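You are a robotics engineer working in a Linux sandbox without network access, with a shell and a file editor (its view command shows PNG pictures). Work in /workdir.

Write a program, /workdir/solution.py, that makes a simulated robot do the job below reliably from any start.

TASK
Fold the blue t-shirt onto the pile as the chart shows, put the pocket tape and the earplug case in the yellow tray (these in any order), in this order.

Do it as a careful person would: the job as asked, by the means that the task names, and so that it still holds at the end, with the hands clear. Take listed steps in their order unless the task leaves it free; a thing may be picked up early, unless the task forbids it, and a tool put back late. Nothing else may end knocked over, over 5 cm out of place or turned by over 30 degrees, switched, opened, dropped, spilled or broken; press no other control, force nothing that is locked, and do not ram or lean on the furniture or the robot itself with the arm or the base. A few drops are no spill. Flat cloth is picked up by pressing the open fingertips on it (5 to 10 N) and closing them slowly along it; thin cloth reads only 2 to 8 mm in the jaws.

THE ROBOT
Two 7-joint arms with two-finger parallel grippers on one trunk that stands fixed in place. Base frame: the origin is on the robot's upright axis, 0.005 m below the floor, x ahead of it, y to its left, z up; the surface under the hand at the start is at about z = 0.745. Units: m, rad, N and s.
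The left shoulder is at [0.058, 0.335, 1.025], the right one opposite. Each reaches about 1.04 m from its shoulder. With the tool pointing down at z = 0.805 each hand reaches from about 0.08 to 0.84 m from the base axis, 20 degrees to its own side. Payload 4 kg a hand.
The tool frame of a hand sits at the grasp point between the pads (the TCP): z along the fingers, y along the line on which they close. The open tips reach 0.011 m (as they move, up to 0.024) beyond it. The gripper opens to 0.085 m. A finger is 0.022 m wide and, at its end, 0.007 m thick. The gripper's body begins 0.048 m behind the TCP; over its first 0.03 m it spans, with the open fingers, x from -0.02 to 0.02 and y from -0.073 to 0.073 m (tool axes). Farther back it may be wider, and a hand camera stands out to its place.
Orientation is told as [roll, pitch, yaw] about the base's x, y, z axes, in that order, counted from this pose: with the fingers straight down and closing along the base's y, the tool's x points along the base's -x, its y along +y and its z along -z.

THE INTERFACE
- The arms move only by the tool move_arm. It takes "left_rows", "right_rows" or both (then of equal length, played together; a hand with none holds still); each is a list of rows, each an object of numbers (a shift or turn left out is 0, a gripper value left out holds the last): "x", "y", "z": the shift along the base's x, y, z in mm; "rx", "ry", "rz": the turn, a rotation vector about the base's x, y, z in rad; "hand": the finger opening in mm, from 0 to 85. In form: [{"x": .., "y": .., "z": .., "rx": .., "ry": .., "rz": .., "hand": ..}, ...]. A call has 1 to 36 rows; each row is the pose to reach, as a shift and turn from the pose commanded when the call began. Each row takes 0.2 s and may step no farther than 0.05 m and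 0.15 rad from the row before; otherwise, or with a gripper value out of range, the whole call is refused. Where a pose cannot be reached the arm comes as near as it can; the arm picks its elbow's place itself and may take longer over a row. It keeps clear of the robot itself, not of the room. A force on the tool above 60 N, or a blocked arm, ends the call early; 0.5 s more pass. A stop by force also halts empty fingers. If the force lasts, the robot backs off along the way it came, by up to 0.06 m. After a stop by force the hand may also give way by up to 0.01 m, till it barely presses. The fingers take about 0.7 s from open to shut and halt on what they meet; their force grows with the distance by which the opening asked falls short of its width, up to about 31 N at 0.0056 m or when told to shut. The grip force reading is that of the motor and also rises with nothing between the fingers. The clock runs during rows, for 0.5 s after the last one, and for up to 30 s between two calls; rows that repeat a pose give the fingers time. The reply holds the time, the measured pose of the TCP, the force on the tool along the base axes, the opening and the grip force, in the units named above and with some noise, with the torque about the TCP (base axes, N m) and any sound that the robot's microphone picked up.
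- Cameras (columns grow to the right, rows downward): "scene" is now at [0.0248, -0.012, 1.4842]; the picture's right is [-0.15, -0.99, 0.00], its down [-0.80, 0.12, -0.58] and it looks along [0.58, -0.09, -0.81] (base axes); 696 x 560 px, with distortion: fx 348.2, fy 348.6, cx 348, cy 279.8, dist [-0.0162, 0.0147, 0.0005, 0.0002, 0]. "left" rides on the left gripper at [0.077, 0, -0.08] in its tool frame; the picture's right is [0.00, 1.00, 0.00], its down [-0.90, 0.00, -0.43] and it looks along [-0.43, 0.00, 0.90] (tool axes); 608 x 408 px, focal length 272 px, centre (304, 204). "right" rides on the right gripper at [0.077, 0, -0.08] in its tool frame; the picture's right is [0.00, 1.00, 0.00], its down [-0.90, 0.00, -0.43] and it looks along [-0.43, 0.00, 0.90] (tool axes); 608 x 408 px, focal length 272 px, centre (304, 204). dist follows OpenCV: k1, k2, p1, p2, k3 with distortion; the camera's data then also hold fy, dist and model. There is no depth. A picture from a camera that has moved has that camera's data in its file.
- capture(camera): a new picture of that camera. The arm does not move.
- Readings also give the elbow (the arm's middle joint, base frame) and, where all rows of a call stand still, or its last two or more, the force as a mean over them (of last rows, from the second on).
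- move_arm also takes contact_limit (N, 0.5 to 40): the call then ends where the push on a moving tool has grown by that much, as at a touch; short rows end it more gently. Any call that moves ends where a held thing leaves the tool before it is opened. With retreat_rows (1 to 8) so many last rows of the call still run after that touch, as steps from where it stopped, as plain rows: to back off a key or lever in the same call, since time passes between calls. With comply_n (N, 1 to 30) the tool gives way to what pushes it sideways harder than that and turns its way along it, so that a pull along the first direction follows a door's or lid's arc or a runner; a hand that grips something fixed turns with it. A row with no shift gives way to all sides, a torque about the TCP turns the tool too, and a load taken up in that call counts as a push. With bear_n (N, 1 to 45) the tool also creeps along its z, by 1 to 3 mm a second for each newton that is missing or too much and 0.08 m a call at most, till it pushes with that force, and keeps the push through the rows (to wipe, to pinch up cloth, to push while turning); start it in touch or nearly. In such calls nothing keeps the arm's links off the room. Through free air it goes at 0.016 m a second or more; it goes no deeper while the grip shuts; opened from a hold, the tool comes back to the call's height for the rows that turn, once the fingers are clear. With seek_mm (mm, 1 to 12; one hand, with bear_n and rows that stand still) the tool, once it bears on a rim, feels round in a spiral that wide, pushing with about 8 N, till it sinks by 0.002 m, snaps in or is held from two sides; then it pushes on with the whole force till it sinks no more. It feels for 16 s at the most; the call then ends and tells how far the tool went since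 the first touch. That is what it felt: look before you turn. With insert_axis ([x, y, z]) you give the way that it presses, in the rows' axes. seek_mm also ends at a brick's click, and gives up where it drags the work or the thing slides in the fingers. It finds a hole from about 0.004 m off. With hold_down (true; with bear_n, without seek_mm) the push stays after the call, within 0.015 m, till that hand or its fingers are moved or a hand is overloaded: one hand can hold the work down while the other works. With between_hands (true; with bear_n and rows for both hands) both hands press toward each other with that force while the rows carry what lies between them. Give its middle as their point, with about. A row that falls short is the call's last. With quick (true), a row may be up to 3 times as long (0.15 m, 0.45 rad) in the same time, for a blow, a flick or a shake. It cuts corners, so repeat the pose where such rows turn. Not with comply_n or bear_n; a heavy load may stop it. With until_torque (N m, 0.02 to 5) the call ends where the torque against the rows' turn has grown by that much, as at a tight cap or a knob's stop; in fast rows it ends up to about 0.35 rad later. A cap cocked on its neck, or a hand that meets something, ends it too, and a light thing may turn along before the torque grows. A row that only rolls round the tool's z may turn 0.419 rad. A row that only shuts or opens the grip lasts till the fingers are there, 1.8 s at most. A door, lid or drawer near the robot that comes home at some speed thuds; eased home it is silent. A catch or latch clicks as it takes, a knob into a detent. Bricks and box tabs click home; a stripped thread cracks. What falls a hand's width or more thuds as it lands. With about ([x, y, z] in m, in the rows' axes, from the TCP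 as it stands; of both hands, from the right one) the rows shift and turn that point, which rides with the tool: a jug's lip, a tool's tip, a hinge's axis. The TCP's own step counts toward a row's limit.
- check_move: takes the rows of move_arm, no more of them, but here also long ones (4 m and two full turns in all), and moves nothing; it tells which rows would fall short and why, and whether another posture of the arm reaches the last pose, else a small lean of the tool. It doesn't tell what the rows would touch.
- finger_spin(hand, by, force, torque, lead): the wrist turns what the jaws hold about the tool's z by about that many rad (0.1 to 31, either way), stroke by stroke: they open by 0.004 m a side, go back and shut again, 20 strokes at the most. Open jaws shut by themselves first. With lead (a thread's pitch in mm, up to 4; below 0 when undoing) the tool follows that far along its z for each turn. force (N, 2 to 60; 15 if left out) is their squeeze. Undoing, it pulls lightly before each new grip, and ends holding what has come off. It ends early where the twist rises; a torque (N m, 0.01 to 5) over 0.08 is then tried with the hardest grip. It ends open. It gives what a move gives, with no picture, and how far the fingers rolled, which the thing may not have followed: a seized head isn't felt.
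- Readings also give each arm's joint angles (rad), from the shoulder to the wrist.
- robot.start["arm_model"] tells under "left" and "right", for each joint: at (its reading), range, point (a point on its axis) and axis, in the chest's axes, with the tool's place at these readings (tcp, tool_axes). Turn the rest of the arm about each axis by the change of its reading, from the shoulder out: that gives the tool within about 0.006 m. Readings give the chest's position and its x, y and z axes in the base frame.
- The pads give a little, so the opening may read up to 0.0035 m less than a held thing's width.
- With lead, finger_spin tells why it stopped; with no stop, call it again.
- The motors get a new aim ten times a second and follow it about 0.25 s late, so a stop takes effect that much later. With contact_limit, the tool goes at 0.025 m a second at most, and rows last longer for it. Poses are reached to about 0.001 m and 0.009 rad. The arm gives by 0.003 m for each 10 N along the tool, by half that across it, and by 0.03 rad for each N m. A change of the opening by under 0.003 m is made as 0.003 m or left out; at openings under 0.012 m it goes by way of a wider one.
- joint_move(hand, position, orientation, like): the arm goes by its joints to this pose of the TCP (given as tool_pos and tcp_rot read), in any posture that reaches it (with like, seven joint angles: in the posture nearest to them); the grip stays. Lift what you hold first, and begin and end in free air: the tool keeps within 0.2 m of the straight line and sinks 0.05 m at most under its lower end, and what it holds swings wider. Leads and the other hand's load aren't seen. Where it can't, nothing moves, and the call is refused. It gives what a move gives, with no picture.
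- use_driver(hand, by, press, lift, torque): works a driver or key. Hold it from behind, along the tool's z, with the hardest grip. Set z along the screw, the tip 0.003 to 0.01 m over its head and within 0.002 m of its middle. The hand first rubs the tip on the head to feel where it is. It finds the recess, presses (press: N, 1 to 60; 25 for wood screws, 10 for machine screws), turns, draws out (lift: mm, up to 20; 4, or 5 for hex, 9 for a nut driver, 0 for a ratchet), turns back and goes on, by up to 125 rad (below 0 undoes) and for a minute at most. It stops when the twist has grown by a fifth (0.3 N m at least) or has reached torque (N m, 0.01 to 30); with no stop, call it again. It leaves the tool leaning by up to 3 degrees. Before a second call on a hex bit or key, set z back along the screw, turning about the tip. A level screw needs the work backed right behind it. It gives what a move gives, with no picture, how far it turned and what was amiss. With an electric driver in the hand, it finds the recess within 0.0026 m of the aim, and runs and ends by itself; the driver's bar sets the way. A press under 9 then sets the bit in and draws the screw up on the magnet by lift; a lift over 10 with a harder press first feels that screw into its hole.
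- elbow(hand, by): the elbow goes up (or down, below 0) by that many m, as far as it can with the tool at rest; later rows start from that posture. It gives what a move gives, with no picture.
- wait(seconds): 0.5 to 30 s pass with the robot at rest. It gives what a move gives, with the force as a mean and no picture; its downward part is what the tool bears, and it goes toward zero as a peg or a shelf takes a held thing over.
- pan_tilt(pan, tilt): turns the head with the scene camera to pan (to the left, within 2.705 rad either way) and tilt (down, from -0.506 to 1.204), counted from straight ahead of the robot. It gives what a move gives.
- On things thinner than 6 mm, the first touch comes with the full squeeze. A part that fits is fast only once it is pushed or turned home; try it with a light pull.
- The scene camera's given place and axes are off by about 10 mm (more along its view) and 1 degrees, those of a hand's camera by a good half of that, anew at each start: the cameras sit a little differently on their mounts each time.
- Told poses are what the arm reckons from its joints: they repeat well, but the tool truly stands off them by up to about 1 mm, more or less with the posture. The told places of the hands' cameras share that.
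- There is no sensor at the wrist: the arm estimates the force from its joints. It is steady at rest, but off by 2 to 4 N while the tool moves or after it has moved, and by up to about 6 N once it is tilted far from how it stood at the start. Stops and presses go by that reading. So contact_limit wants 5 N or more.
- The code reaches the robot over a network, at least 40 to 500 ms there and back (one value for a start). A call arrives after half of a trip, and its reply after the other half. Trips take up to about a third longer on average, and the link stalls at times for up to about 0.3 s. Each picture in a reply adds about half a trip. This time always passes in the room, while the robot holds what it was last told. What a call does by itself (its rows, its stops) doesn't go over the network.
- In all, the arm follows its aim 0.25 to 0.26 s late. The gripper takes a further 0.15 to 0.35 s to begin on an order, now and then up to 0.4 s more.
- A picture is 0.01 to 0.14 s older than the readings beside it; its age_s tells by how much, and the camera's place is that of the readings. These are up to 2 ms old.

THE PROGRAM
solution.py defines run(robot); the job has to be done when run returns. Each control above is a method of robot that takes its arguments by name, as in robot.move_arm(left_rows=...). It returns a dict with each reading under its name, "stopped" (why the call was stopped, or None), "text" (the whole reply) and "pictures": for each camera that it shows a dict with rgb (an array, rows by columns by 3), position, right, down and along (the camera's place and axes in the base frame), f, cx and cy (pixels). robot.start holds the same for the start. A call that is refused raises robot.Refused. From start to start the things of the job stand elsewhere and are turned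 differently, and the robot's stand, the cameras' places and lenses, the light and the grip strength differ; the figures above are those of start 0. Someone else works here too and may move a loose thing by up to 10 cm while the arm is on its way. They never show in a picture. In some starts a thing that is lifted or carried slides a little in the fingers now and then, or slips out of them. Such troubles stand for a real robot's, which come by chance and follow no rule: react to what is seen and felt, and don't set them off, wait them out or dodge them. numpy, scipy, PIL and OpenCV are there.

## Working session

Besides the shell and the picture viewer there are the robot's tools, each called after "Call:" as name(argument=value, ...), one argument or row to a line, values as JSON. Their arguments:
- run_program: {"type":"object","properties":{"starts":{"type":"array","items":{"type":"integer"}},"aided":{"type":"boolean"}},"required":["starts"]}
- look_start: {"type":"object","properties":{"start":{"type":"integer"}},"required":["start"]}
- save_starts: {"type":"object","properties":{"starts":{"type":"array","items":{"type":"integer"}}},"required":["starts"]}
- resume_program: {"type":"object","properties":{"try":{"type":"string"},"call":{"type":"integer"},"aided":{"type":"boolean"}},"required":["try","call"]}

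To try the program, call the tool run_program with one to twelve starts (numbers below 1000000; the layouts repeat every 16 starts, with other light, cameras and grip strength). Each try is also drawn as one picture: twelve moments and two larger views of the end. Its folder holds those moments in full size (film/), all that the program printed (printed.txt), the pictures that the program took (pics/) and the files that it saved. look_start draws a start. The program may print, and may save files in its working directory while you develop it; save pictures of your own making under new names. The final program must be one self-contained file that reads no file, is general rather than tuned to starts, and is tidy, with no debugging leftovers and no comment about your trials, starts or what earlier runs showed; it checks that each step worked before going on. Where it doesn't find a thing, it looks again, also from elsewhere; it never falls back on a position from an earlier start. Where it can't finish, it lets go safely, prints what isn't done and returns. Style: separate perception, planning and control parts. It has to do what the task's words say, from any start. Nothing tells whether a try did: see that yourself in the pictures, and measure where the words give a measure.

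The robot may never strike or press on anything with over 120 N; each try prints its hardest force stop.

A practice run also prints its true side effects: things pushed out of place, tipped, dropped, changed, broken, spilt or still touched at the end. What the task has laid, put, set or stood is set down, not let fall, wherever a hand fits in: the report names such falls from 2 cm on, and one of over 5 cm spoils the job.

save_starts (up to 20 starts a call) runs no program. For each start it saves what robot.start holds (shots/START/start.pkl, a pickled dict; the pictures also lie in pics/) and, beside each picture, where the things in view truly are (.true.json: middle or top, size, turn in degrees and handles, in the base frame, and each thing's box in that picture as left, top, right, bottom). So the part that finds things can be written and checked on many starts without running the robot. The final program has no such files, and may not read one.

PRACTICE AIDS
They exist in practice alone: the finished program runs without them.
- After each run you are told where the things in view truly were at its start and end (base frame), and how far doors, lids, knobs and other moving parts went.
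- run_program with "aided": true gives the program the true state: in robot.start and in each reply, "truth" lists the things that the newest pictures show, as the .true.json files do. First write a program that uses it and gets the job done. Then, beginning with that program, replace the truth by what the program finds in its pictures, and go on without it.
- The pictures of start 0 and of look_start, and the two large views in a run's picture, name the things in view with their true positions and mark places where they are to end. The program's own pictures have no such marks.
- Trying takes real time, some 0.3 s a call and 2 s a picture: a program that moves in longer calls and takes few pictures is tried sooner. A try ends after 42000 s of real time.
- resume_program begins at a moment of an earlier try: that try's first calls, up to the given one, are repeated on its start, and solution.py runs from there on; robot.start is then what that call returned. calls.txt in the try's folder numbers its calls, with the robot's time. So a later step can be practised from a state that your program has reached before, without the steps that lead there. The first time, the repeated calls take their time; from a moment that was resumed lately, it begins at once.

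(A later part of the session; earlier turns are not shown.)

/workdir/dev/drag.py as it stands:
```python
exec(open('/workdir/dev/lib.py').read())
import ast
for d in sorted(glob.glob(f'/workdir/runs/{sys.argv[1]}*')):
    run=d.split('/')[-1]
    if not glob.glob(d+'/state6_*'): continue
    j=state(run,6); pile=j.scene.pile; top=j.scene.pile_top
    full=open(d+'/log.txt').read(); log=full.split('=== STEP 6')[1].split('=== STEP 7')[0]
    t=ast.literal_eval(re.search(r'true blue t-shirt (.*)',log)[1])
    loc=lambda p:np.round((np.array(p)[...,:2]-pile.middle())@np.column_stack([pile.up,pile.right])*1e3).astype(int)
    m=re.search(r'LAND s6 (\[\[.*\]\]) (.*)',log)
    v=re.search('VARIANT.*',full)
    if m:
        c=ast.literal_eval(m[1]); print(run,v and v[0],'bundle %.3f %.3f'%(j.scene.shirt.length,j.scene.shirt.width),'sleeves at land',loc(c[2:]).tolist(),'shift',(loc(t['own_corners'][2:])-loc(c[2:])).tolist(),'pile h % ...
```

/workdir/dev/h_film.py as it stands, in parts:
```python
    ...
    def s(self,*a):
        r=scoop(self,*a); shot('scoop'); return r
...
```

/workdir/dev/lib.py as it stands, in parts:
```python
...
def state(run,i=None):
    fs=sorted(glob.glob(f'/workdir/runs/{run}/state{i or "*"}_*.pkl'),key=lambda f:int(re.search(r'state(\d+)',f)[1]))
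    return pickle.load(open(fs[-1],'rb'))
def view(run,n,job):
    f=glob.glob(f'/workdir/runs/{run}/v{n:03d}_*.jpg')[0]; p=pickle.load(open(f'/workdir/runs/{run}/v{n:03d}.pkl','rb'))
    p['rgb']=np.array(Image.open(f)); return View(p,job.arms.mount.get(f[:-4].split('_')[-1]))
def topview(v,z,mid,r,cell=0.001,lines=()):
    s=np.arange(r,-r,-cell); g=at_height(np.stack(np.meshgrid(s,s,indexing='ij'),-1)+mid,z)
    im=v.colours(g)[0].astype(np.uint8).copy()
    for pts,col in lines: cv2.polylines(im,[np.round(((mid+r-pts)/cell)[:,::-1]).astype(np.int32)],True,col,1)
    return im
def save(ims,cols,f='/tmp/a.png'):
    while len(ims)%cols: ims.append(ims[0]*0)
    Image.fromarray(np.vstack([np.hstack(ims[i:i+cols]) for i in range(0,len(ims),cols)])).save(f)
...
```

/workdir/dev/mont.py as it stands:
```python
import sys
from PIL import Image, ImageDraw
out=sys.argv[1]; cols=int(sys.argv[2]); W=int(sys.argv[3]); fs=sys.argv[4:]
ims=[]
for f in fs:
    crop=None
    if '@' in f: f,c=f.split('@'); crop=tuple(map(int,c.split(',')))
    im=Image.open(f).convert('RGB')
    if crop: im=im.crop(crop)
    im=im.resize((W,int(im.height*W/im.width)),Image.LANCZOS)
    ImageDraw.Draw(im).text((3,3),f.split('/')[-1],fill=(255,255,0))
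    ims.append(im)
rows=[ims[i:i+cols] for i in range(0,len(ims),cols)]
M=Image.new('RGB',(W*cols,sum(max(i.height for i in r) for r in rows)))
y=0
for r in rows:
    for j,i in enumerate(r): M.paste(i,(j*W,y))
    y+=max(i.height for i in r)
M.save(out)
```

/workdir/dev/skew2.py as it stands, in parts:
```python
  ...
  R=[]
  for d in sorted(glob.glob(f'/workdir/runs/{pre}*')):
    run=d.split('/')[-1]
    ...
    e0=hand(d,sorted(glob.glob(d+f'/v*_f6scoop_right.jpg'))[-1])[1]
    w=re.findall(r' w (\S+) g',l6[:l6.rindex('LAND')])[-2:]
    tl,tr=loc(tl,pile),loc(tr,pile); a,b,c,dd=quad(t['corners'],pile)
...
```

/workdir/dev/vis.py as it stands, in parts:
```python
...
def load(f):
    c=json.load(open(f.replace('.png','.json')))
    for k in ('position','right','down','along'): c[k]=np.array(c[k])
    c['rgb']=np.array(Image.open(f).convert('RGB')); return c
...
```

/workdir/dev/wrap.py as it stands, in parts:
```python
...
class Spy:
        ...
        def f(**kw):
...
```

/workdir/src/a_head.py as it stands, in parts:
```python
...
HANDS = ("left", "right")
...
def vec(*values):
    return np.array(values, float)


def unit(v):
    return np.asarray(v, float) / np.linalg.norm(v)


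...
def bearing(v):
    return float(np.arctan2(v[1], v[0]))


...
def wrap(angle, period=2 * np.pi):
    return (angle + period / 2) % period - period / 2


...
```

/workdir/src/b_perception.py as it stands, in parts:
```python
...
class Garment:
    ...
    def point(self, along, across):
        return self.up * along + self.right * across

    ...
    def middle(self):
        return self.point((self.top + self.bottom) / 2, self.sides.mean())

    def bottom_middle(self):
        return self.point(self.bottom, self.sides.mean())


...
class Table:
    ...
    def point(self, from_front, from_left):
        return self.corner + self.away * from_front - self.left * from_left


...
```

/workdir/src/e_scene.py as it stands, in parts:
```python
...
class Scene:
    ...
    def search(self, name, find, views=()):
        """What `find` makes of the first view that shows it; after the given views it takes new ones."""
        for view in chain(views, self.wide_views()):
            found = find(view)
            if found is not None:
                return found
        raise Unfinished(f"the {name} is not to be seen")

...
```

```bash
cd /workdir; python3 dev/drag.py 051; python3 dev/skew2.py 051; python3 dev/stack.py 051; for d in runs/051*; do echo $d $(ls $d/v*_f6scoop_left.jpg | wc -l); done
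```

```text
051_start64 VARIANT 0.088 0.124 bundle 0.385 0.280 sleeves at land [[-5, -68], [18, 66]] shift [[-1, 0], [-1, 0]] pile h 37.1 top 38
051_start65 VARIANT 0.08 0.116 bundle 0.388 0.279 sleeves at land [[11, -70], [32, 65]] shift [[0, -1], [1, -1]] pile h 37.2 top 35
051_start66 VARIANT 0.088 0.124 bundle 0.397 0.274 sleeves at land [[13, -76], [42, 80]] shift [[-1, -1], [0, -1]] pile h 37.1 top 35
051_start67 VARIANT 0.088 0.124 bundle 0.387 0.284 sleeves at land [[4, -66], [32, 69]] shift [[1, -1], [0, -1]] pile h 37.9 top 37
051_start68 VARIANT 0.088 0.124 bundle 0.382 0.272 sleeves at land [[16, -81], [55, 74]] shift [[-1, 0], [-1, -1]] pile h 36.9 top 37
051_start69 VARIANT 0.08 0.116 bundle 0.382 0.295 sleeves at land [[9, -86], [37, 57]] shift [[0, -1], [-1, 0]] pile h 38.6 top 36
051_start70 VARIANT 0.08 0.116 bundle 0.380 0.275 sleeves at land [[5, -72], [31, 82]] shift [[0, 0], [0, -2]] pile h 36.4 top 35
051_start71 VARIANT 0.088 0.124 bundle 0.389 0.277 sleeves at land [[7, -70], [38, 74]] shift [[1, 1], [2, -1]] pile h 36.6 top 42
051_start72 VARIANT 0.088 0.124 bundle 0.385 0.263 sleeves at land [[10, -78], [49, 76]] shift [[-1, 0], [0, 0]] pile h 37.8 top 38
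051_start73 VARIANT 0.088 0.124 bundle 0.385 0.274 sleeves at land [[14, -76], [49, 75]] shift [[0, -1], [0, 0]] pile h 36.9 top 37
051_start74 VARIANT 0.08 0.116 bundle 0.392 0.290 sleeves at land [[-2, -66], [45, 51]] shift [[-2, 0], [1, 1]] pile h 37.2 top 41
051_start75 VARIANT 0.088 0.124 bundle 0.388 0.284 sleeves at land [[25, -86], [33, 71]] shift [[0, 0], [-1, 1]] pile h 38.1 top 36
            centre  croff  shoff    crL    crR  hangL  hangR stripL stripR  sideL  sideR  leanL leanR0  leanR     wl     wr
051_start64   -3.3   -4.3   -9.5 -183.3 -184.9  250.4  251.8   83.1   81.8    7.5   19.7   -8.5    0.8    1.1    8.0    8.3
051_start65   -0.7   -6.7  -10.9 -167.4 -180.7  243.9  254.9   79.3   79.1   14.6   13.8  -15.5    1.3    1.3    9.2    8.5
051_start66    0.4   10.1  -19.4 -184.9 -174.0  256.0  238.4   71.5   84.8   11.4   22.8   -2.3    1.7    2.5    8.4    8.8
051_start67    2.4    5.3  -13.3 -181.6 -173.2  245.9  243.5   95.3   88.3   13.6   24.6   -5.1    3.2    3.7   10.9    7.7
051_start68   -6.3   -3.0  -23.1 -178.8 -185.6  249.9  257.8   96.3   82.3   14.5   17.9   -8.0    2.1    2.4    8.0    8.0
051_start69  -10.2   -9.7  -30.5 -185.5 -177.9  248.6  254.4   74.3   79.1   17.4   16.5   -5.3    2.0    2.5    8.8    6.8
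051_start70    0.2   -3.9   -9.1 -180.2 -186.3  256.4  256.0   72.5   77.2   20.3   25.8   -9.5    2.2    2.6    8.8    8.4
051_start71    0.6    1.8  -13.6 -167.3 -163.6  245.0  227.8   81.2  101.5    8.9   15.5  -12.5    0.0   -0.1    8.8    9.2
051_start72   -4.0   -0.7  -19.7 -185.7 -186.5  258.6  253.8   77.6   83.4   16.9   18.3  -13.0    2.1    2.6    7.9    9.9
051_start73   -5.7  -14.2   -8.3 -170.5 -182.9  238.1  253.1   96.2   76.4    6.4   32.7   -7.2    2.0    2.4   11.0    7.2
051_start74   -4.0   -8.7   -8.1 -169.1 -200.1  247.5  275.7   86.5   73.0   14.6   18.8  -16.8    2.0    2.2    7.2    6.3
051_start75   -5.4   -3.0  -23.6 -186.7 -175.2  258.1  244.6   85.6   82.9   12.4   19.6  -11.9    1.0    1.1    9.0    6.7
mean          -3.0   -3.1  -15.7 -178.4 -180.9  249.9  251.0   83.3   82.5   13.2   20.5   -9.6    1.7    2.0    8.8    8.0
sd             3.5    6.4    7.0    7.3    8.7    6.1   11.2    8.6    7.0    4.0    5.0    4.2    0.8    0.9    1.1    1.0
corr          0.66   1.00  -0.16  -0.36   0.52   0.46  -0.63  -0.24   0.63   0.01  -0.11   0.36  -0.00   0.08  -0.07   0.53
051_start64 pile 0.352 0.270 stack 0.358 0.278 corners [[150, -123], [-183, -142], [-185, 133], [149, 104]] hem [[102, -45], [84, 74]] neck [132, -5] top 38 true pile [[1, 2]]
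051_start65 pile 0.353 0.271 stack 0.358 0.285 corners [[-167, -148], [-181, 134], [153, 101], [156, -123]] hem [[117, -49], [75, 121]] neck [153, -8] top 35 true pile [[0, -4]]
051_start66 pile 0.350 0.270 stack 0.359 0.274 corners [[143, -133], [-185, -125], [-174, 146], [149, 95]] hem [[100, -31], [85, 48]] neck [143, -12] top 35 true pile [[6, -4]]
051_start67 pile 0.354 0.271 stack 0.364 0.283 corners [[160, -130], [-182, -132], [-173, 142], [159, 104]] hem [[104, -49], [58, 111]] neck [158, -10] top 37 true pile [[-4, 2]]
051_start68 pile 0.352 0.270 stack 0.368 0.273 corners [[-179, -133], [-186, 127], [155, 87], [167, -133]] hem [[93, -41], [97, 36]] neck [142, -9] top 37 true pile [[5, -2]]
051_start69 pile 0.351 0.269 stack 0.362 0.291 corners [[137, -146], [-186, -153], [-178, 134], [156, 85]] hem [[103, -72], [28, 150]] neck [152, -30] top 36 true pile [[-2, 0]]
051_start70 pile 0.350 0.270 stack 0.363 0.269 corners [[149, -125], [-180, -141], [-186, 134], [147, 107]] hem [[98, -80], [60, 111]] neck [157, -5] top 35 true pile [[5, 1]]
051_start71 pile 0.352 0.272 stack 0.349 0.277 corners [[159, -122], [-167, -132], [-164, 135], [166, 95]] hem [[105, -41], [95, 35]] neck [138, -6] top 42 true pile [[6, -4]]
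051_start72 pile 0.349 0.268 stack 0.359 0.268 corners [[151, -134], [-186, -131], [-186, 129], [151, 94]] hem [[94, -44], [55, 108]] neck [152, -9] top 38 true pile [[4, 0]]
051_start73 pile 0.350 0.269 stack 0.355 0.274 corners [[-171, -153], [-183, 124], [147, 104], [164, -120]] hem [[113, -33], [77, 54]] neck [151, -5] top 37 true pile [[4, -2]]
051_start74 pile 0.352 0.271 stack 0.378 0.284 corners [[-169, -144], [-200, 127], [149, 111], [165, -127]] hem [[96, -106], [71, 82]] neck [158, 9] top 41 true pile [[0, -2]]
051_start75 pile 0.350 0.270 stack 0.368 0.280 corners [[-187, -140], [-175, 134], [152, 90], [157, -137]] hem [[101, -54], [43, 124]] neck [166, -17] top 36 true pile [[4, -2]]
runs/051_start64 1
runs/051_start65 1
runs/051_start66 1
runs/051_start67 1
runs/051_start68 1
runs/051_start69 1
runs/051_start70 1
runs/051_start71 1
runs/051_start72 1
runs/051_start73 1
runs/051_start74 1
runs/051_start75 1
```

View /tmp/a.png

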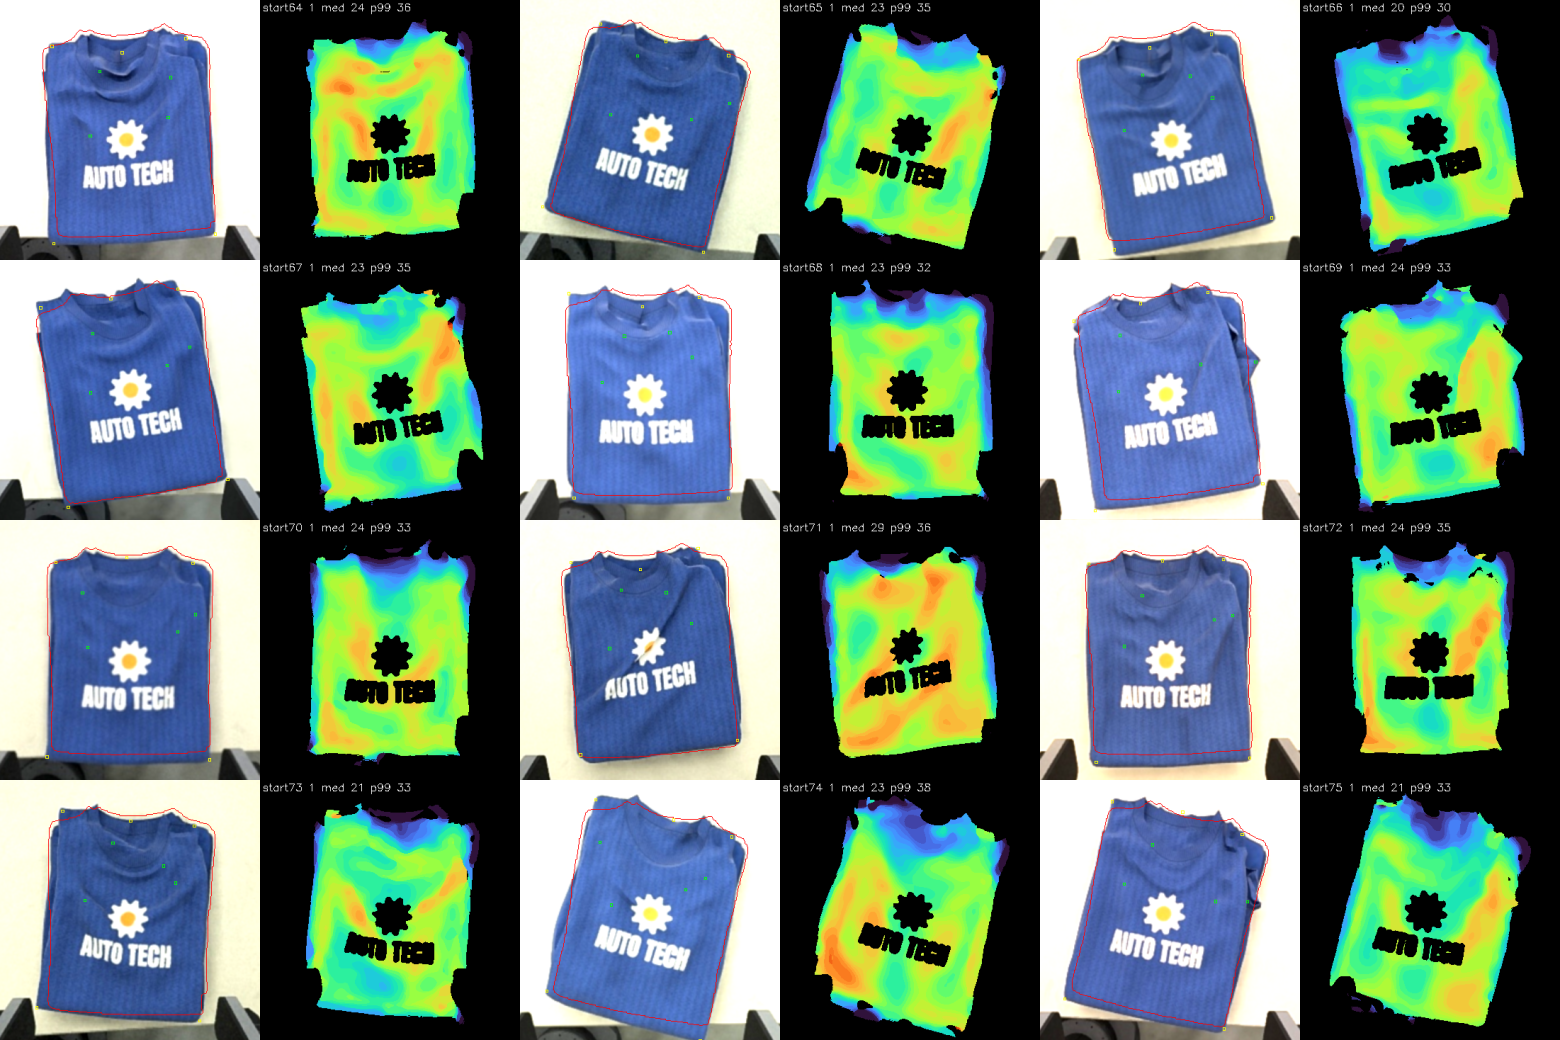

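```bash
cd /workdir && cat dev/lib.py; cat dev/bundle.py; ls dev; ls runs/051_start69 | grep jpg | tr '\n' ' '
```

```text
import sys,glob,types,pickle,json,os,re
from PIL import Image
_m=types.ModuleType('sol'); sys.modules['sol']=_m
exec(''.join(open(f).read() for f in sorted(glob.glob('/workdir/src/*.py'))),_m.__dict__)
exec('class Job: pass',_m.__dict__)
globals().update({k:v for k,v in _m.__dict__.items() if not k.startswith('__')})
np.set_printoptions(precision=3,suppress=True,linewidth=170)
def state(run,i=None):
    fs=sorted(glob.glob(f'/workdir/runs/{run}/state{i or "*"}_*.pkl'),key=lambda f:int(re.search(r'state(\d+)',f)[1]))
    return pickle.load(open(fs[-1],'rb'))
def view(run,n,job):
    f=glob.glob(f'/workdir/runs/{run}/v{n:03d}_*.jpg')[0]; p=pickle.load(open(f'/workdir/runs/{run}/v{n:03d}.pkl','rb'))
    p['rgb']=np.array(Image.open(f)); return View(p,job.arms.mount.get(f[:-4].split('_')[-1]))
def topview(v,z,mid,r,cell=0.001,lines=()):
    s=np.arange(r,-r,-cell); g=at_height(np.stack(np.meshgrid(s,s,indexing='ij'),-1)+mid,z)
    im=v.colours(g)[0].astype(np.uint8).copy()
    for pts,col in lines: cv2.polylines(im,[np.round(((mid+r-pts)/cell)[:,::-1]).astype(np.int32)],True,col,1)
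    return im
def save(ims,cols,f='/tmp/a.png'):
    while len(ims)%cols: ims.append(ims[0]*0)
    Image.fromarray(np.vstack([np.hstack(ims[i:i+cols]) for i in range(0,len(ims),cols)])).save(f)
def sweep(views,mid,z0,r=0.22,cell=0.0012,lo=-0.01,hi=0.065,dz=0.0015,win=15):
    s=np.arange(r,-r,-cell); xy=np.stack(np.meshgrid(s,s,indexing='ij'),-1)+mid
    zs=np.arange(lo,hi,dz); costs=[]
    for z in zs:
        g=at_height(xy,z0+z); L=[];W=[]
        for v in views:
            c,seen=v.colours(g); l=np.log(c.sum(-1)+20); L.append(np.clip(l-cv2.GaussianBlur(l,(0,0),4),-0.06,0.06)); W.append(seen.astype(np.float32))
        L=np.array(L);W=np.array(W); n=W.sum(0); m=(L*W).sum(0)/np.maximum(n,1)
        costs.append(cv2.GaussianBlur((((L-m)**2)*W).sum(0)+1e-5,(0,0),win/2.5)/cv2.GaussianBlur((L*L*W).sum(0)*np.maximum(n-1,0)/np.maximum(n,1)+1e-5,(0,0),win/2.5))
    H=zs[np.argmin(costs,0)]
    rgb=views[0].colours(np.dstack([xy,z0+H]))[0]
    return H,rgb,np.min(costs,0)
def heat(H,rgb,txt=''):
    im=cv2.applyColorMap(np.clip(H/0.05*255,0,255).astype(np.uint8),cv2.COLORMAP_TURBO)[...,::-1].copy()
    blue=is_blue(*np.moveaxis(rgb,-1,0)); im[~blue]=0
    inner=ndimage.binary_erosion(ndimage.binary_fill_holes(blue),iterations=6)
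    cv2.putText(im,txt+' med %.0f p99 %.0f'%(np.median(H[inner])*1e3,np.percentile(H[inner],99)*1e3),(3,15),0,0.5,(255,255,255))
    return im
def scans(run,job):
    out=[]
    for m in re.finditer(r'SCAN (\d+) \[\s*(\S+)\s+(\S+?)\s*\] (\S+)',open(f'/workdir/runs/{run}/log.txt').read()):
        vs=[view(run,int(f.split('/v')[-1][:3]),job) for f in sorted(glob.glob(f'/workdir/runs/{run}/v*_h{m[1]}_*.jpg'))]
        mid=vec(float(m[2]),float(m[3])); H,rgb,c=sweep(vs,mid,float(m[4])); out.append((topview(vs[0],float(m[4])+0.02,mid,0.22,0.0012),heat(H,rgb,run[4:]+' '+m[1])))
    return out
"""bundle.py RUN: the folded shirt on the table just before the turn-over, from the program's own pictures"""
exec(open('/workdir/dev/lib.py').read())
def pic(f):
    p=json.load(open(f[:-4]+'.json')); p['rgb']=np.array(Image.open(f).convert('RGB')); p['cam']=f[:-4].split('_')[-1]; p['n']=int(f.split('/')[-1][:3]); return p
ims=[]
for d in sorted(glob.glob(f'/workdir/runs/{sys.argv[1]}*'),key=lambda d:int(d.split('start')[-1])):
    mount={h:find_mount(pic(d+f'/pics/000_{h}.png')) for h in HANDS}
    P=[pic(f) for f in sorted(glob.glob(d+'/pics/*.png'))[3:] if 'scene' not in f]
    ground=[p for p in P if p['cam']=='right'][-1]['position'][2]-0.5
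    pairs=[(a,b) for a,b in zip(P,P[1:]) if (a['cam'],b['cam'])==HANDS and abs(a['position'][2]-0.46-ground)<0.02 and abs(b['position'][2]-0.46-ground)<0.02]
    vs=[View(p,mount[p['cam']]) for p in pairs[-1]]; mid=np.mean([p['position'][:2] for p in pairs[-1]],0)+vec(0.02,0)
    o=min([o for o in find_outlines(vs,is_blue,ground+4*PLY*0.7,mid,0.6,0.002) if area(o)>0.02],key=lambda o:distance_to(o,mid))
    g=Garment(o,vec(0,1))
    c=[(farthest(o,g.point(a,b))-g.middle())@np.column_stack([g.up,g.right])*1e3 for a,b in ((-1,-1),(-1,1),(0.7,-1),(0.7,1))]
    print(d[-2:],'mid',g.middle(),'dir %.1f L %.3f W %.3f neck %.0f'%(np.degrees(bearing(g.up))-90,g.length,g.width,(g.neck()-g.sides.mean())*1e3),np.round(c).astype(int).tolist())
    box=np.array([g.point(a,b) for a,b in ((g.bottom,g.sides[0]),(g.top,g.sides[0]),(g.top,g.sides[1]),(g.bottom,g.sides[1]))])
    v=vs[0]; v.rgb=np.clip((v.rgb-15)*1.8,0,255); im=topview(v,ground+0.011,g.middle(),0.23,0.001,[(box,(255,0,0))]); cv2.putText(im,d[-2:],(3,14),0,0.5,(0,0,0)); ims.append(im)
save(ims,4)
base.py
build.py
bundle.py
clear.py
collar.py
common.py
drag.py
e1.py
e2.py
e3.py
final.py
geo.py
h_film.py
h_g2.py
h_grip.py
h_hang.py
h_peek.py
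h_rel.py
h_rel2.py
h_scan.py
h_v.py
h_var.py
h_x.py
kin.py
lg.py
lib.py
mont.py
pinches.py
prepost.py
rep.py
skew.py
skew2.py
stack.py
stage.py
sub.py
tips.py
v.sh
vis.py
whole.py
wrap.py
v003_s0_scene.jpg v005_s0_right.jpg v012_s0_left.jpg v013_s0_right.jpg v015_s0_left.jpg v016_s0_right.jpg v018_s0_right.jpg v024_s0_right.jpg v027_s0_left.jpg v029_s0_left.jpg v031_s0_left.jpg v033_s1_left.jpg v041_s1_left.jpg v043_s1_left.jpg v046_s1_left.jpg v053_s1_left.jpg v055_s1_left.jpg v058_s1_left.jpg v065_s1_left.jpg v068_s2_left.jpg v069_s2_right.jpg v075_f2scoop_left.jpg v076_f2scoop_right.jpg v082_s2_left.jpg v083_s2_right.jpg v085_s2_left.jpg v086_s2_right.jpg v096_s3_left.jpg v097_s3_right.jpg v099_s3_left.jpg v100_s3_right.jpg v104_s3_left.jpg v105_s3_right.jpg v111_f3scoop_left.jpg v112_f3scoop_right.jpg v119_s3_left.jpg v120_s3_right.jpg v126_s4_left.jpg v127_s4_right.jpg v132_s4_left.jpg v133_s4_right.jpg v139_f4scoop_left.jpg v140_f4scoop_right.jpg v143_s4_left.jpg v144_s4_right.jpg v146_f4land_left.jpg v147_f4land_right.jpg v151_s4_left.jpg v152_s4_right.jpg v155_s5_right.jpg v164_s5_right.jpg v171_s6_left.jpg v172_s6_right.jpg v178_f6scoop_left.jpg v179_f6scoop_right.jpg v183_f6land_left.jpg v184_f6land_right.jpg v195_s6_right.jpg v197_h1_right.jpg v199_h1_right.jpg v201_h1_right.jpg v203_h1_right.jpg 
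```

```bash
cd /workdir && cat dev/prepost.py; cat dev/stage.py; python3 dev/prepost.py 051
```

```text
exec(open('/workdir/dev/lib.py').read())
import ast
ims=[]
def sq(p,r=0.002): return np.array(p[:2])+np.array([[r,r],[r,-r],[-r,-r],[-r,r]])
for s in sys.argv[2:]:
    run=f'{sys.argv[1]}_start{s}'; d='/workdir/runs/'+run
    j=state(run,6); pile=j.scene.pile; top=j.scene.pile_top
    log=open(d+'/log.txt').read().split('=== STEP 6')[1].split('=== STEP 7')[0]
    t=ast.literal_eval(re.search(r'true blue t-shirt (.*)',log)[1])
    loc=lambda p:np.round((np.array(p)[...,:2]-pile.middle())@np.column_stack([pile.up,pile.right])*1e3).astype(int).tolist()
    out=[]
    for tag in ('f6pre','s6'):
        f=sorted(glob.glob(d+f'/v*_{tag}_right.jpg'))[-1]; v=view(run,int(f.split('/v')[-1][:3]),j)
        o=j.scene.cloth_outline([v],top+0.008,pile.middle(),0.35,0.0015); l=np.array(loc(o)); out.append((l[:,0].min(),l[:,0].max(),l[:,1].min(),l[:,1].max()))
        v.rgb=np.clip((v.rgb-15)*1.8,0,255)
        im=topview(v,top+0.012,pile.middle(),0.23,0.0012,[(pile.outline,(255,0,0))]); cv2.putText(im,s+' '+tag,(3,15),0,0.5,(255,0,0)); ims.append(im)
    print(run,'pile %.3f %.3f'%(pile.length,pile.width),'ext',np.array(out).tolist(),'corners',loc(t['corners']),'hem',loc(t['own_corners'][:2]),'neck',loc(t['neck']),'top',round((t['top_z']-top)*1e3), {k:v for k,v in t.items() if k=='size'})
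save(ims,4)
"""stage.py RUN STEP [starts]: the shirt after a step, from the left hand's last view"""
exec(open('/workdir/dev/lib.py').read())
ims=[]; i=int(sys.argv[2])
for d in sorted(glob.glob(f'/workdir/runs/{sys.argv[1]}*')):
    run=d.split('/')[-1]
    if len(sys.argv)>3 and run.split('start')[1] not in sys.argv[3:]: continue
    fs=sorted(glob.glob(d+f'/v*_s{i}_left.jpg'))
    if not fs or not glob.glob(d+f'/state{i+1}_*'): continue
    j=state(run,i+1); s=j.scene
    v=view(run,int(fs[-1].split('/v')[-1][:3]),j); v.rgb=np.clip((v.rgb-20)*2.0,0,255)
    im=topview(v,s.ground+0.01,s.shirt.point(s.shirt.top-0.18,s.shirt.sides[0]+0.135),0.21,0.0014)
    cv2.putText(im,f'{run[9:]} L {s.shirt.length:.3f} W {s.shirt.width:.3f} n {s.shirt.neck()-s.shirt.sides.mean():.3f}',(60,15),0,0.45,(255,0,0)); ims.append(im)
save(ims,min(4,len(ims)))Traceback (most recent call last):
  File "/workdir/dev/prepost.py", line 18, in <module>
    save(ims,4)
    ~~~~^^^^^^^
  File "<string>", line 21, in save
    return _nx.concatenate(arrs, 0, dtype=dtype, casting=casting)
           ~~~~~~~~~~~~~~~^^^^^^^^^^^^^^^^^^^^^^^^^^^^^^^^^^^^^^^
ValueError: need at least one array to concatenate
```

View /tmp/a.png

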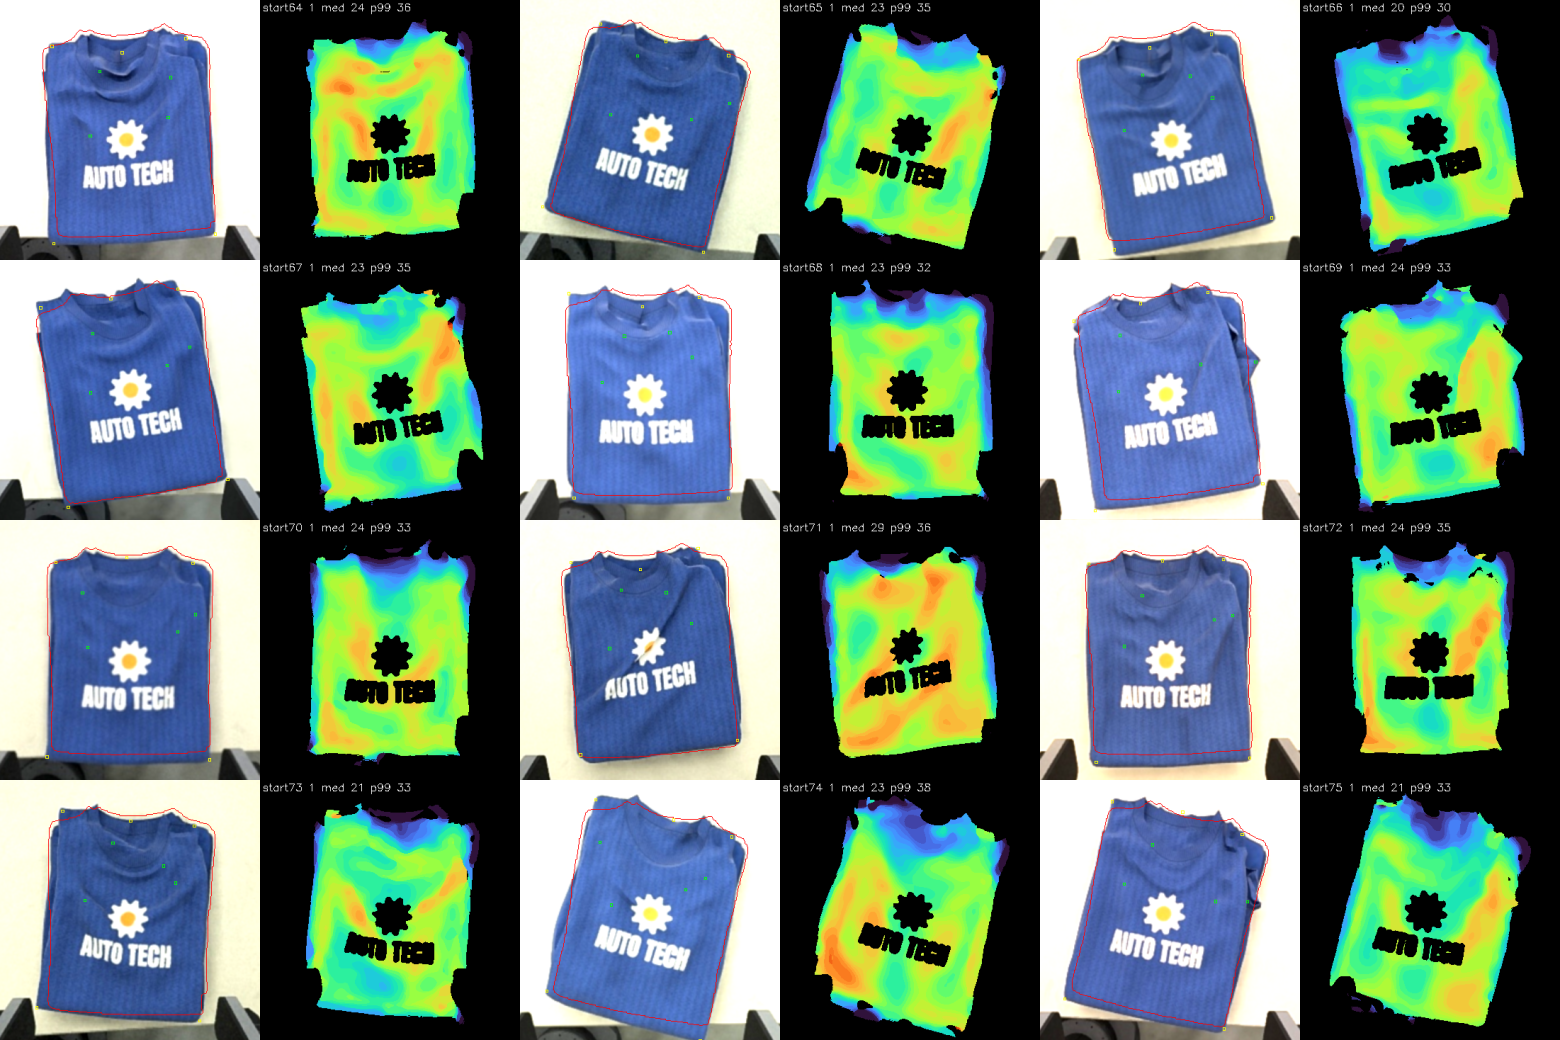

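```bash
cd /workdir && cat > dev/hemc.py <<'E'
"""hemc.py RUN STEP: the shirt after a step with its true own corners"""
exec(open('/workdir/dev/lib.py').read())
import ast
def sq(p,r=0.003): return np.array(p[:2])+np.array([[r,r],[r,-r],[-r,-r],[-r,r]])
ims=[]; i=int(sys.argv[2]); hand=sys.argv[3]
for d in sorted(glob.glob(f'/workdir/runs/{sys.argv[1]}*')):
    run=d.split('/')[-1]
    fs=sorted(glob.glob(d+f'/v*_s{i}_{hand}.jpg'))
    if not fs or not glob.glob(d+f'/state{i+1}_*'): continue
    j=state(run,i+1); s=j.scene; g=s.shirt
    full=open(d+'/log.txt').read()
    row=[]
    for k in (3,4):
        log=full.split(f'=== STEP {k}')[1].split('=== STEP')[0]; t=ast.literal_eval(re.search(r'true blue t-shirt (.*)',log)[1]); gg=state(run,k+1).scene.shirt
        row.append(np.round(np.column_stack([(np.array(t['own_corners'])[:2,:2]-(gg.bottom_middle() if k==3 else gg.middle()))@np.column_stack([gg.up,gg.right]),np.array(t['own_corners'])[:2,2]-s.ground])*1e3).astype(int).tolist())
        if k==i: T=t
    print(run,*row)
    v=view(run,int(fs[-1].split('/v')[-1][:3]),j); v.rgb=np.clip((v.rgb-20)*2.0,0,255)
    mid=g.middle() if i>=4 else g.point(g.bottom+0.17,g.sides.mean())
    im=topview(v,s.ground+0.01,mid,0.215,0.0011,[(sq(p),(0,255,0)) for p in T['own_corners']])
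    cv2.putText(im,f'{run[9:]} L {g.length:.3f} W {g.width:.3f}',(60,15),0,0.45,(255,0,0)); ims.append(im)
save(ims,min(4,len(ims)))
E
python3 dev/hemc.py 051 4 left
```

```text
051_start64 [[0, 23, 18], [-2, -43, 11]] [[85, 32, 11], [73, -82, 10]]
051_start65 [[1, 36, 11], [11, -40, 10]] [[93, 45, 10], [58, -127, 9]]
051_start66 [[6, 23, 20], [9, -16, 18]] [[80, 26, 18], [76, -57, 11]]
051_start67 [[5, 28, 17], [2, -36, 16]] [[83, 42, 9], [46, -118, 9]]
051_start68 [[6, 23, 23], [0, -24, 11]] [[78, 36, 13], [78, -46, 21]]
051_start69 [[-4, 51, 11], [0, -40, 14]] [[93, 71, 11], [25, -156, 4]]
051_start70 [[-3, 28, 24], [6, -14, 16]] [[88, 81, 10], [52, -115, 9]]
051_start71 [[1, 30, 20], [8, -30, 10]] [[92, 37, 11], [81, -45, 13]]
051_start72 [[0, 20, 18], [4, -17, 16]] [[82, 46, 10], [49, -113, 10]]
051_start73 [[3, 27, 22], [4, -24, 11]] [[88, 31, 14], [70, -63, 13]]
051_start74 [[35, 85, 19], [3, -28, 11]] [[85, 101, 10], [70, -90, 10]]
051_start75 [[-5, 45, 11], [11, -32, 13]] [[81, 50, 14], [39, -130, 10]]
```

View /tmp/a.png

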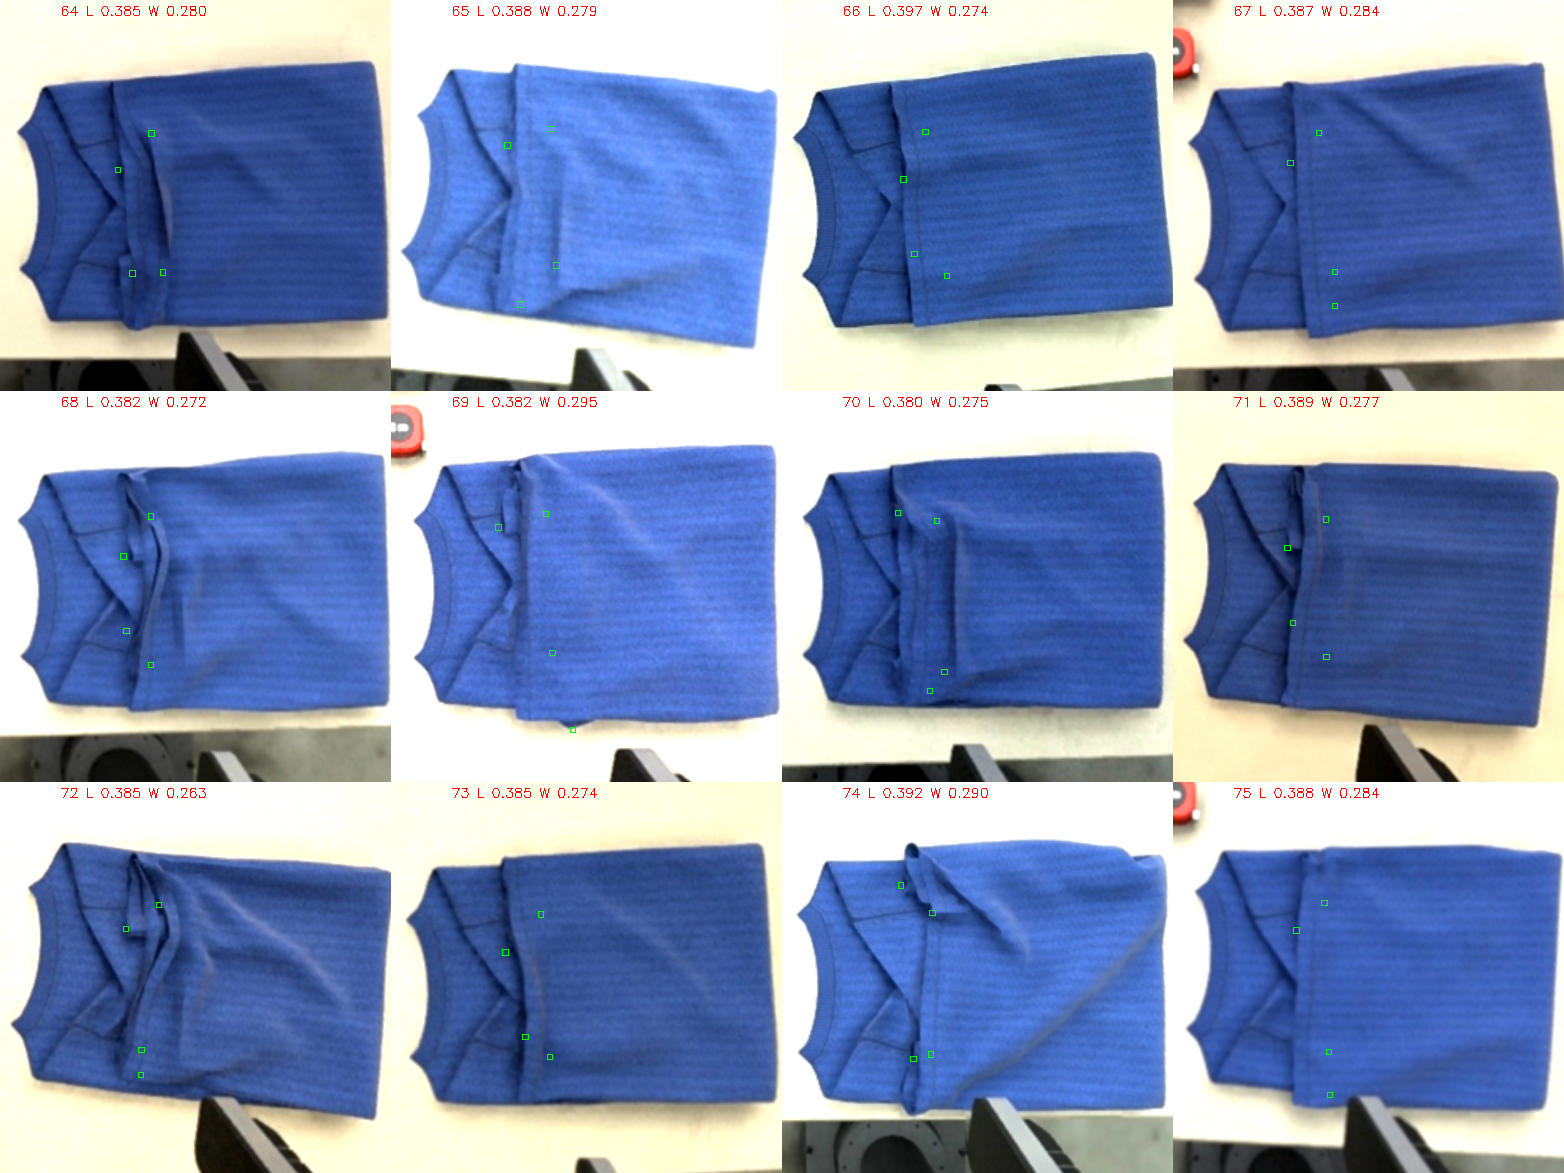

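```bash
cd /workdir && cat > dev/flap.py <<'E'
exec(open('/workdir/dev/lib.py').read())
import ast
def hand(d,f):
    p=pickle.load(open(d+'/v'+f.split('/v')[-1][:3]+'.pkl','rb'))
    cam=np.column_stack([p['right'],p['down'],p['along']]); tool=cam@np.column_stack([[0,1,0],unit([-0.9,0,-0.43]),unit([-0.43,0,0.9])]).T
    return np.array(p['position'])+tool@vec(-0.077,0,0.104),Rotation.from_matrix(tool@np.diag([1.,-1,-1])).as_euler('ZXY')*[1,1,-1]
names='near0 near1 dnear far0 dfar swingL leanL swingR leanR inL inR shiftL shiftR gap0 gap1 wl wr hemy'.split()
print(' '*11,' '.join('%6s'%n[:6] for n in names)); R=[]
for pre in sys.argv[1:]:
  for d in sorted(glob.glob(f'/workdir/runs/{pre}*')):
    run=d.split('/')[-1]
    if not glob.glob(d+'/state5_*') or not glob.glob(d+'/state4_*') or not glob.glob(d+'/v*_f4land_left.jpg'): continue
    full=open(d+'/log.txt').read(); row=[]
    for k in (3,4):
        log=full.split(f'=== STEP {k}')[1].split('=== STEP')[0]; t=ast.literal_eval(re.search(r'true blue t-shirt (.*)',log)[1]); g=state(run,k+1).scene.shirt
        row.append((np.array(t['own_corners'])[:2,:2]-g.middle())@g.right*1e3)
    sc=[hand(d,sorted(glob.glob(d+f'/v*_f4scoop_{h}.jpg'))[-1]) for h in HANDS]
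    la=[hand(d,sorted(glob.glob(d+f'/v*_f4land_{h}.jpg'))[-1]) for h in HANDS]
    sw=lambda e:np.degrees(wrap(e[0]-bearing(g.right),np.pi))
    w=re.findall(r' w (\S+) g',log[:log.rindex('LAND')])[-2:] if 'LAND' in log else [0,0]
    ac=lambda p:(p[:2]-g.middle())@g.right*1e3
    r=[row[0][1],row[1][1],row[1][1]-row[0][1],row[0][0],row[1][0]-row[0][0],sw(sc[0][1]),np.degrees(sc[0][1][2]),sw(sc[1][1]),np.degrees(sc[1][1][2]),ac(la[0][0]),ac(la[1][0]),ac(la[0][0])-ac(sc[0][0]),ac(la[1][0])-ac(sc[1][0]),np.linalg.norm(sc[0][0]-sc[1][0])*1e3,np.linalg.norm(la[0][0]-la[1][0])*1e3,float(w[0])*1e3,float(w[1])*1e3,sc[0][0][1]*1e3]
    v=re.search('VARIANT(.*)',full)
    R.append(r); print(run,' '.join('%6.0f'%v for v in r),v[1] if v else '')
R=np.array(R)
print('corr       ',' '.join('%6.2f'%v for v in np.corrcoef(R.T)[2]))
E
python3 dev/flap.py 043 051; python3 dev/mont.py /tmp/a.png 3 520 runs/051_start69/v139*.jpg runs/051_start69/v143*.jpg runs/051_start69/v146*.jpg runs/051_start69/v140*.jpg runs/051_start69/v144*.jpg runs/051_start69/v147*.jpg
```

```text
             near0  near1  dnear   far0   dfar swingL  leanL swingR  leanR    inL    inR shiftL shiftR   gap0   gap1     wl     wr   hemy
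043_start76    -46    -62    -16     46      3    -31     12     -1     -0   -113    118      0     -2    233    231      3      5   -321 
043_start77    -35   -118    -83     32     22    -26      9     -1     -0   -116    109     14     16    223    226      3      4   -294 
043_start78    -30    -42    -12     43     22    -21     10     -1     -0   -107    116     13     13    224    224      2      4   -287 
043_start79    -33   -107    -74     25     22    -25     11     -1     -0   -116    106     14     14    223    223      3      4   -294 
043_start80    -36    -51    -15     35     39    -21      8     -1     -0   -115    114     10     10    229    229      3      4   -287 
043_start81    -15    -81    -65     43      4    -10      5      1     -0   -118    111     -4     -4    230    229      3      4   -269 
043_start82    -26   -120    -94     33     31    -37     10     -2     -0   -108    112     21     20    222    223      3      6   -299 
043_start83    -27    -42    -15     18     20    -28     10     -3      0   -101    116     23     23    217    218      2      3   -305 
043_start84    -25   -132   -107     57    -16    -39     10      1     -0   -115    109      8      9    224    225      2      4   -312 
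043_start85    -34    -76    -42     32     24    -46     13     -6     -0   -101    120     51     48    224    225      2      5   -335 
043_start86    -30   -119    -89     33      9    -22      8     -1     -0   -115    110     22     21    226    225      3      4   -290 
043_start87    -41   -128    -87     49     -6    -14      7      1     -0   -126    116      0      1    242    243      3      3   -281 
051_start64    -43    -82    -40     23      9    -23      8     -2     -0   -113    110     10     10    223    224      3      6   -287  0.088 0.124
051_start65    -40   -127    -87     36      9    -14      5      2     -0   -122    115      0      0    238    238      3      4   -274  0.08 0.116
051_start66    -16    -57    -41     23      3    -41      8     -1      0   -103    107     10     10    211    211      3      4   -306  0.088 0.124
051_start67    -36   -118    -82     28     15    -42      9     -2     -0   -114    112     14     14    226    226      3      4   -313  0.088 0.124
051_start68    -24    -46    -21     23     14    -22      9     -2      0   -106    111      8      8    216    217      3      3   -287  0.088 0.124
051_start69    -40   -156   -117     51     20    -48     10     -3     -0   -111    131     32     32    242    244      2      3   -332  0.08 0.116
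051_start70    -14   -115   -100     28     53    -19     10      1      0   -113    110      2      2    222    222      3      4   -291  0.08 0.116
051_start71    -30    -45    -16     30      7    -15      7     -0      0   -114    115     -5     -4    228    229      3      4   -281  0.088 0.124
051_start72    -17   -113    -96     20     26    -16      8     -0     -0   -103    110     18     17    214    213      4      5   -290  0.088 0.124
051_start73    -24    -63    -39     27      4    -24     10      1     -0   -110    111      5      7    219    221      2      5   -295  0.088 0.124
051_start74    -28    -90    -62     85     17    -30      9      0     -0   -127    123    -31    -29    249    250      2      4   -293  0.08 0.116
051_start75    -32   -130    -98     45      5    -46     10     -1     -0   -112    123      6      6    234    235      2      3   -336  0.088 0.124
corr         -0.08   0.97   1.00  -0.24   0.01   0.22   0.10  -0.24   0.13   0.30  -0.07  -0.09  -0.10  -0.27  -0.28   0.08   0.18   0.17
```

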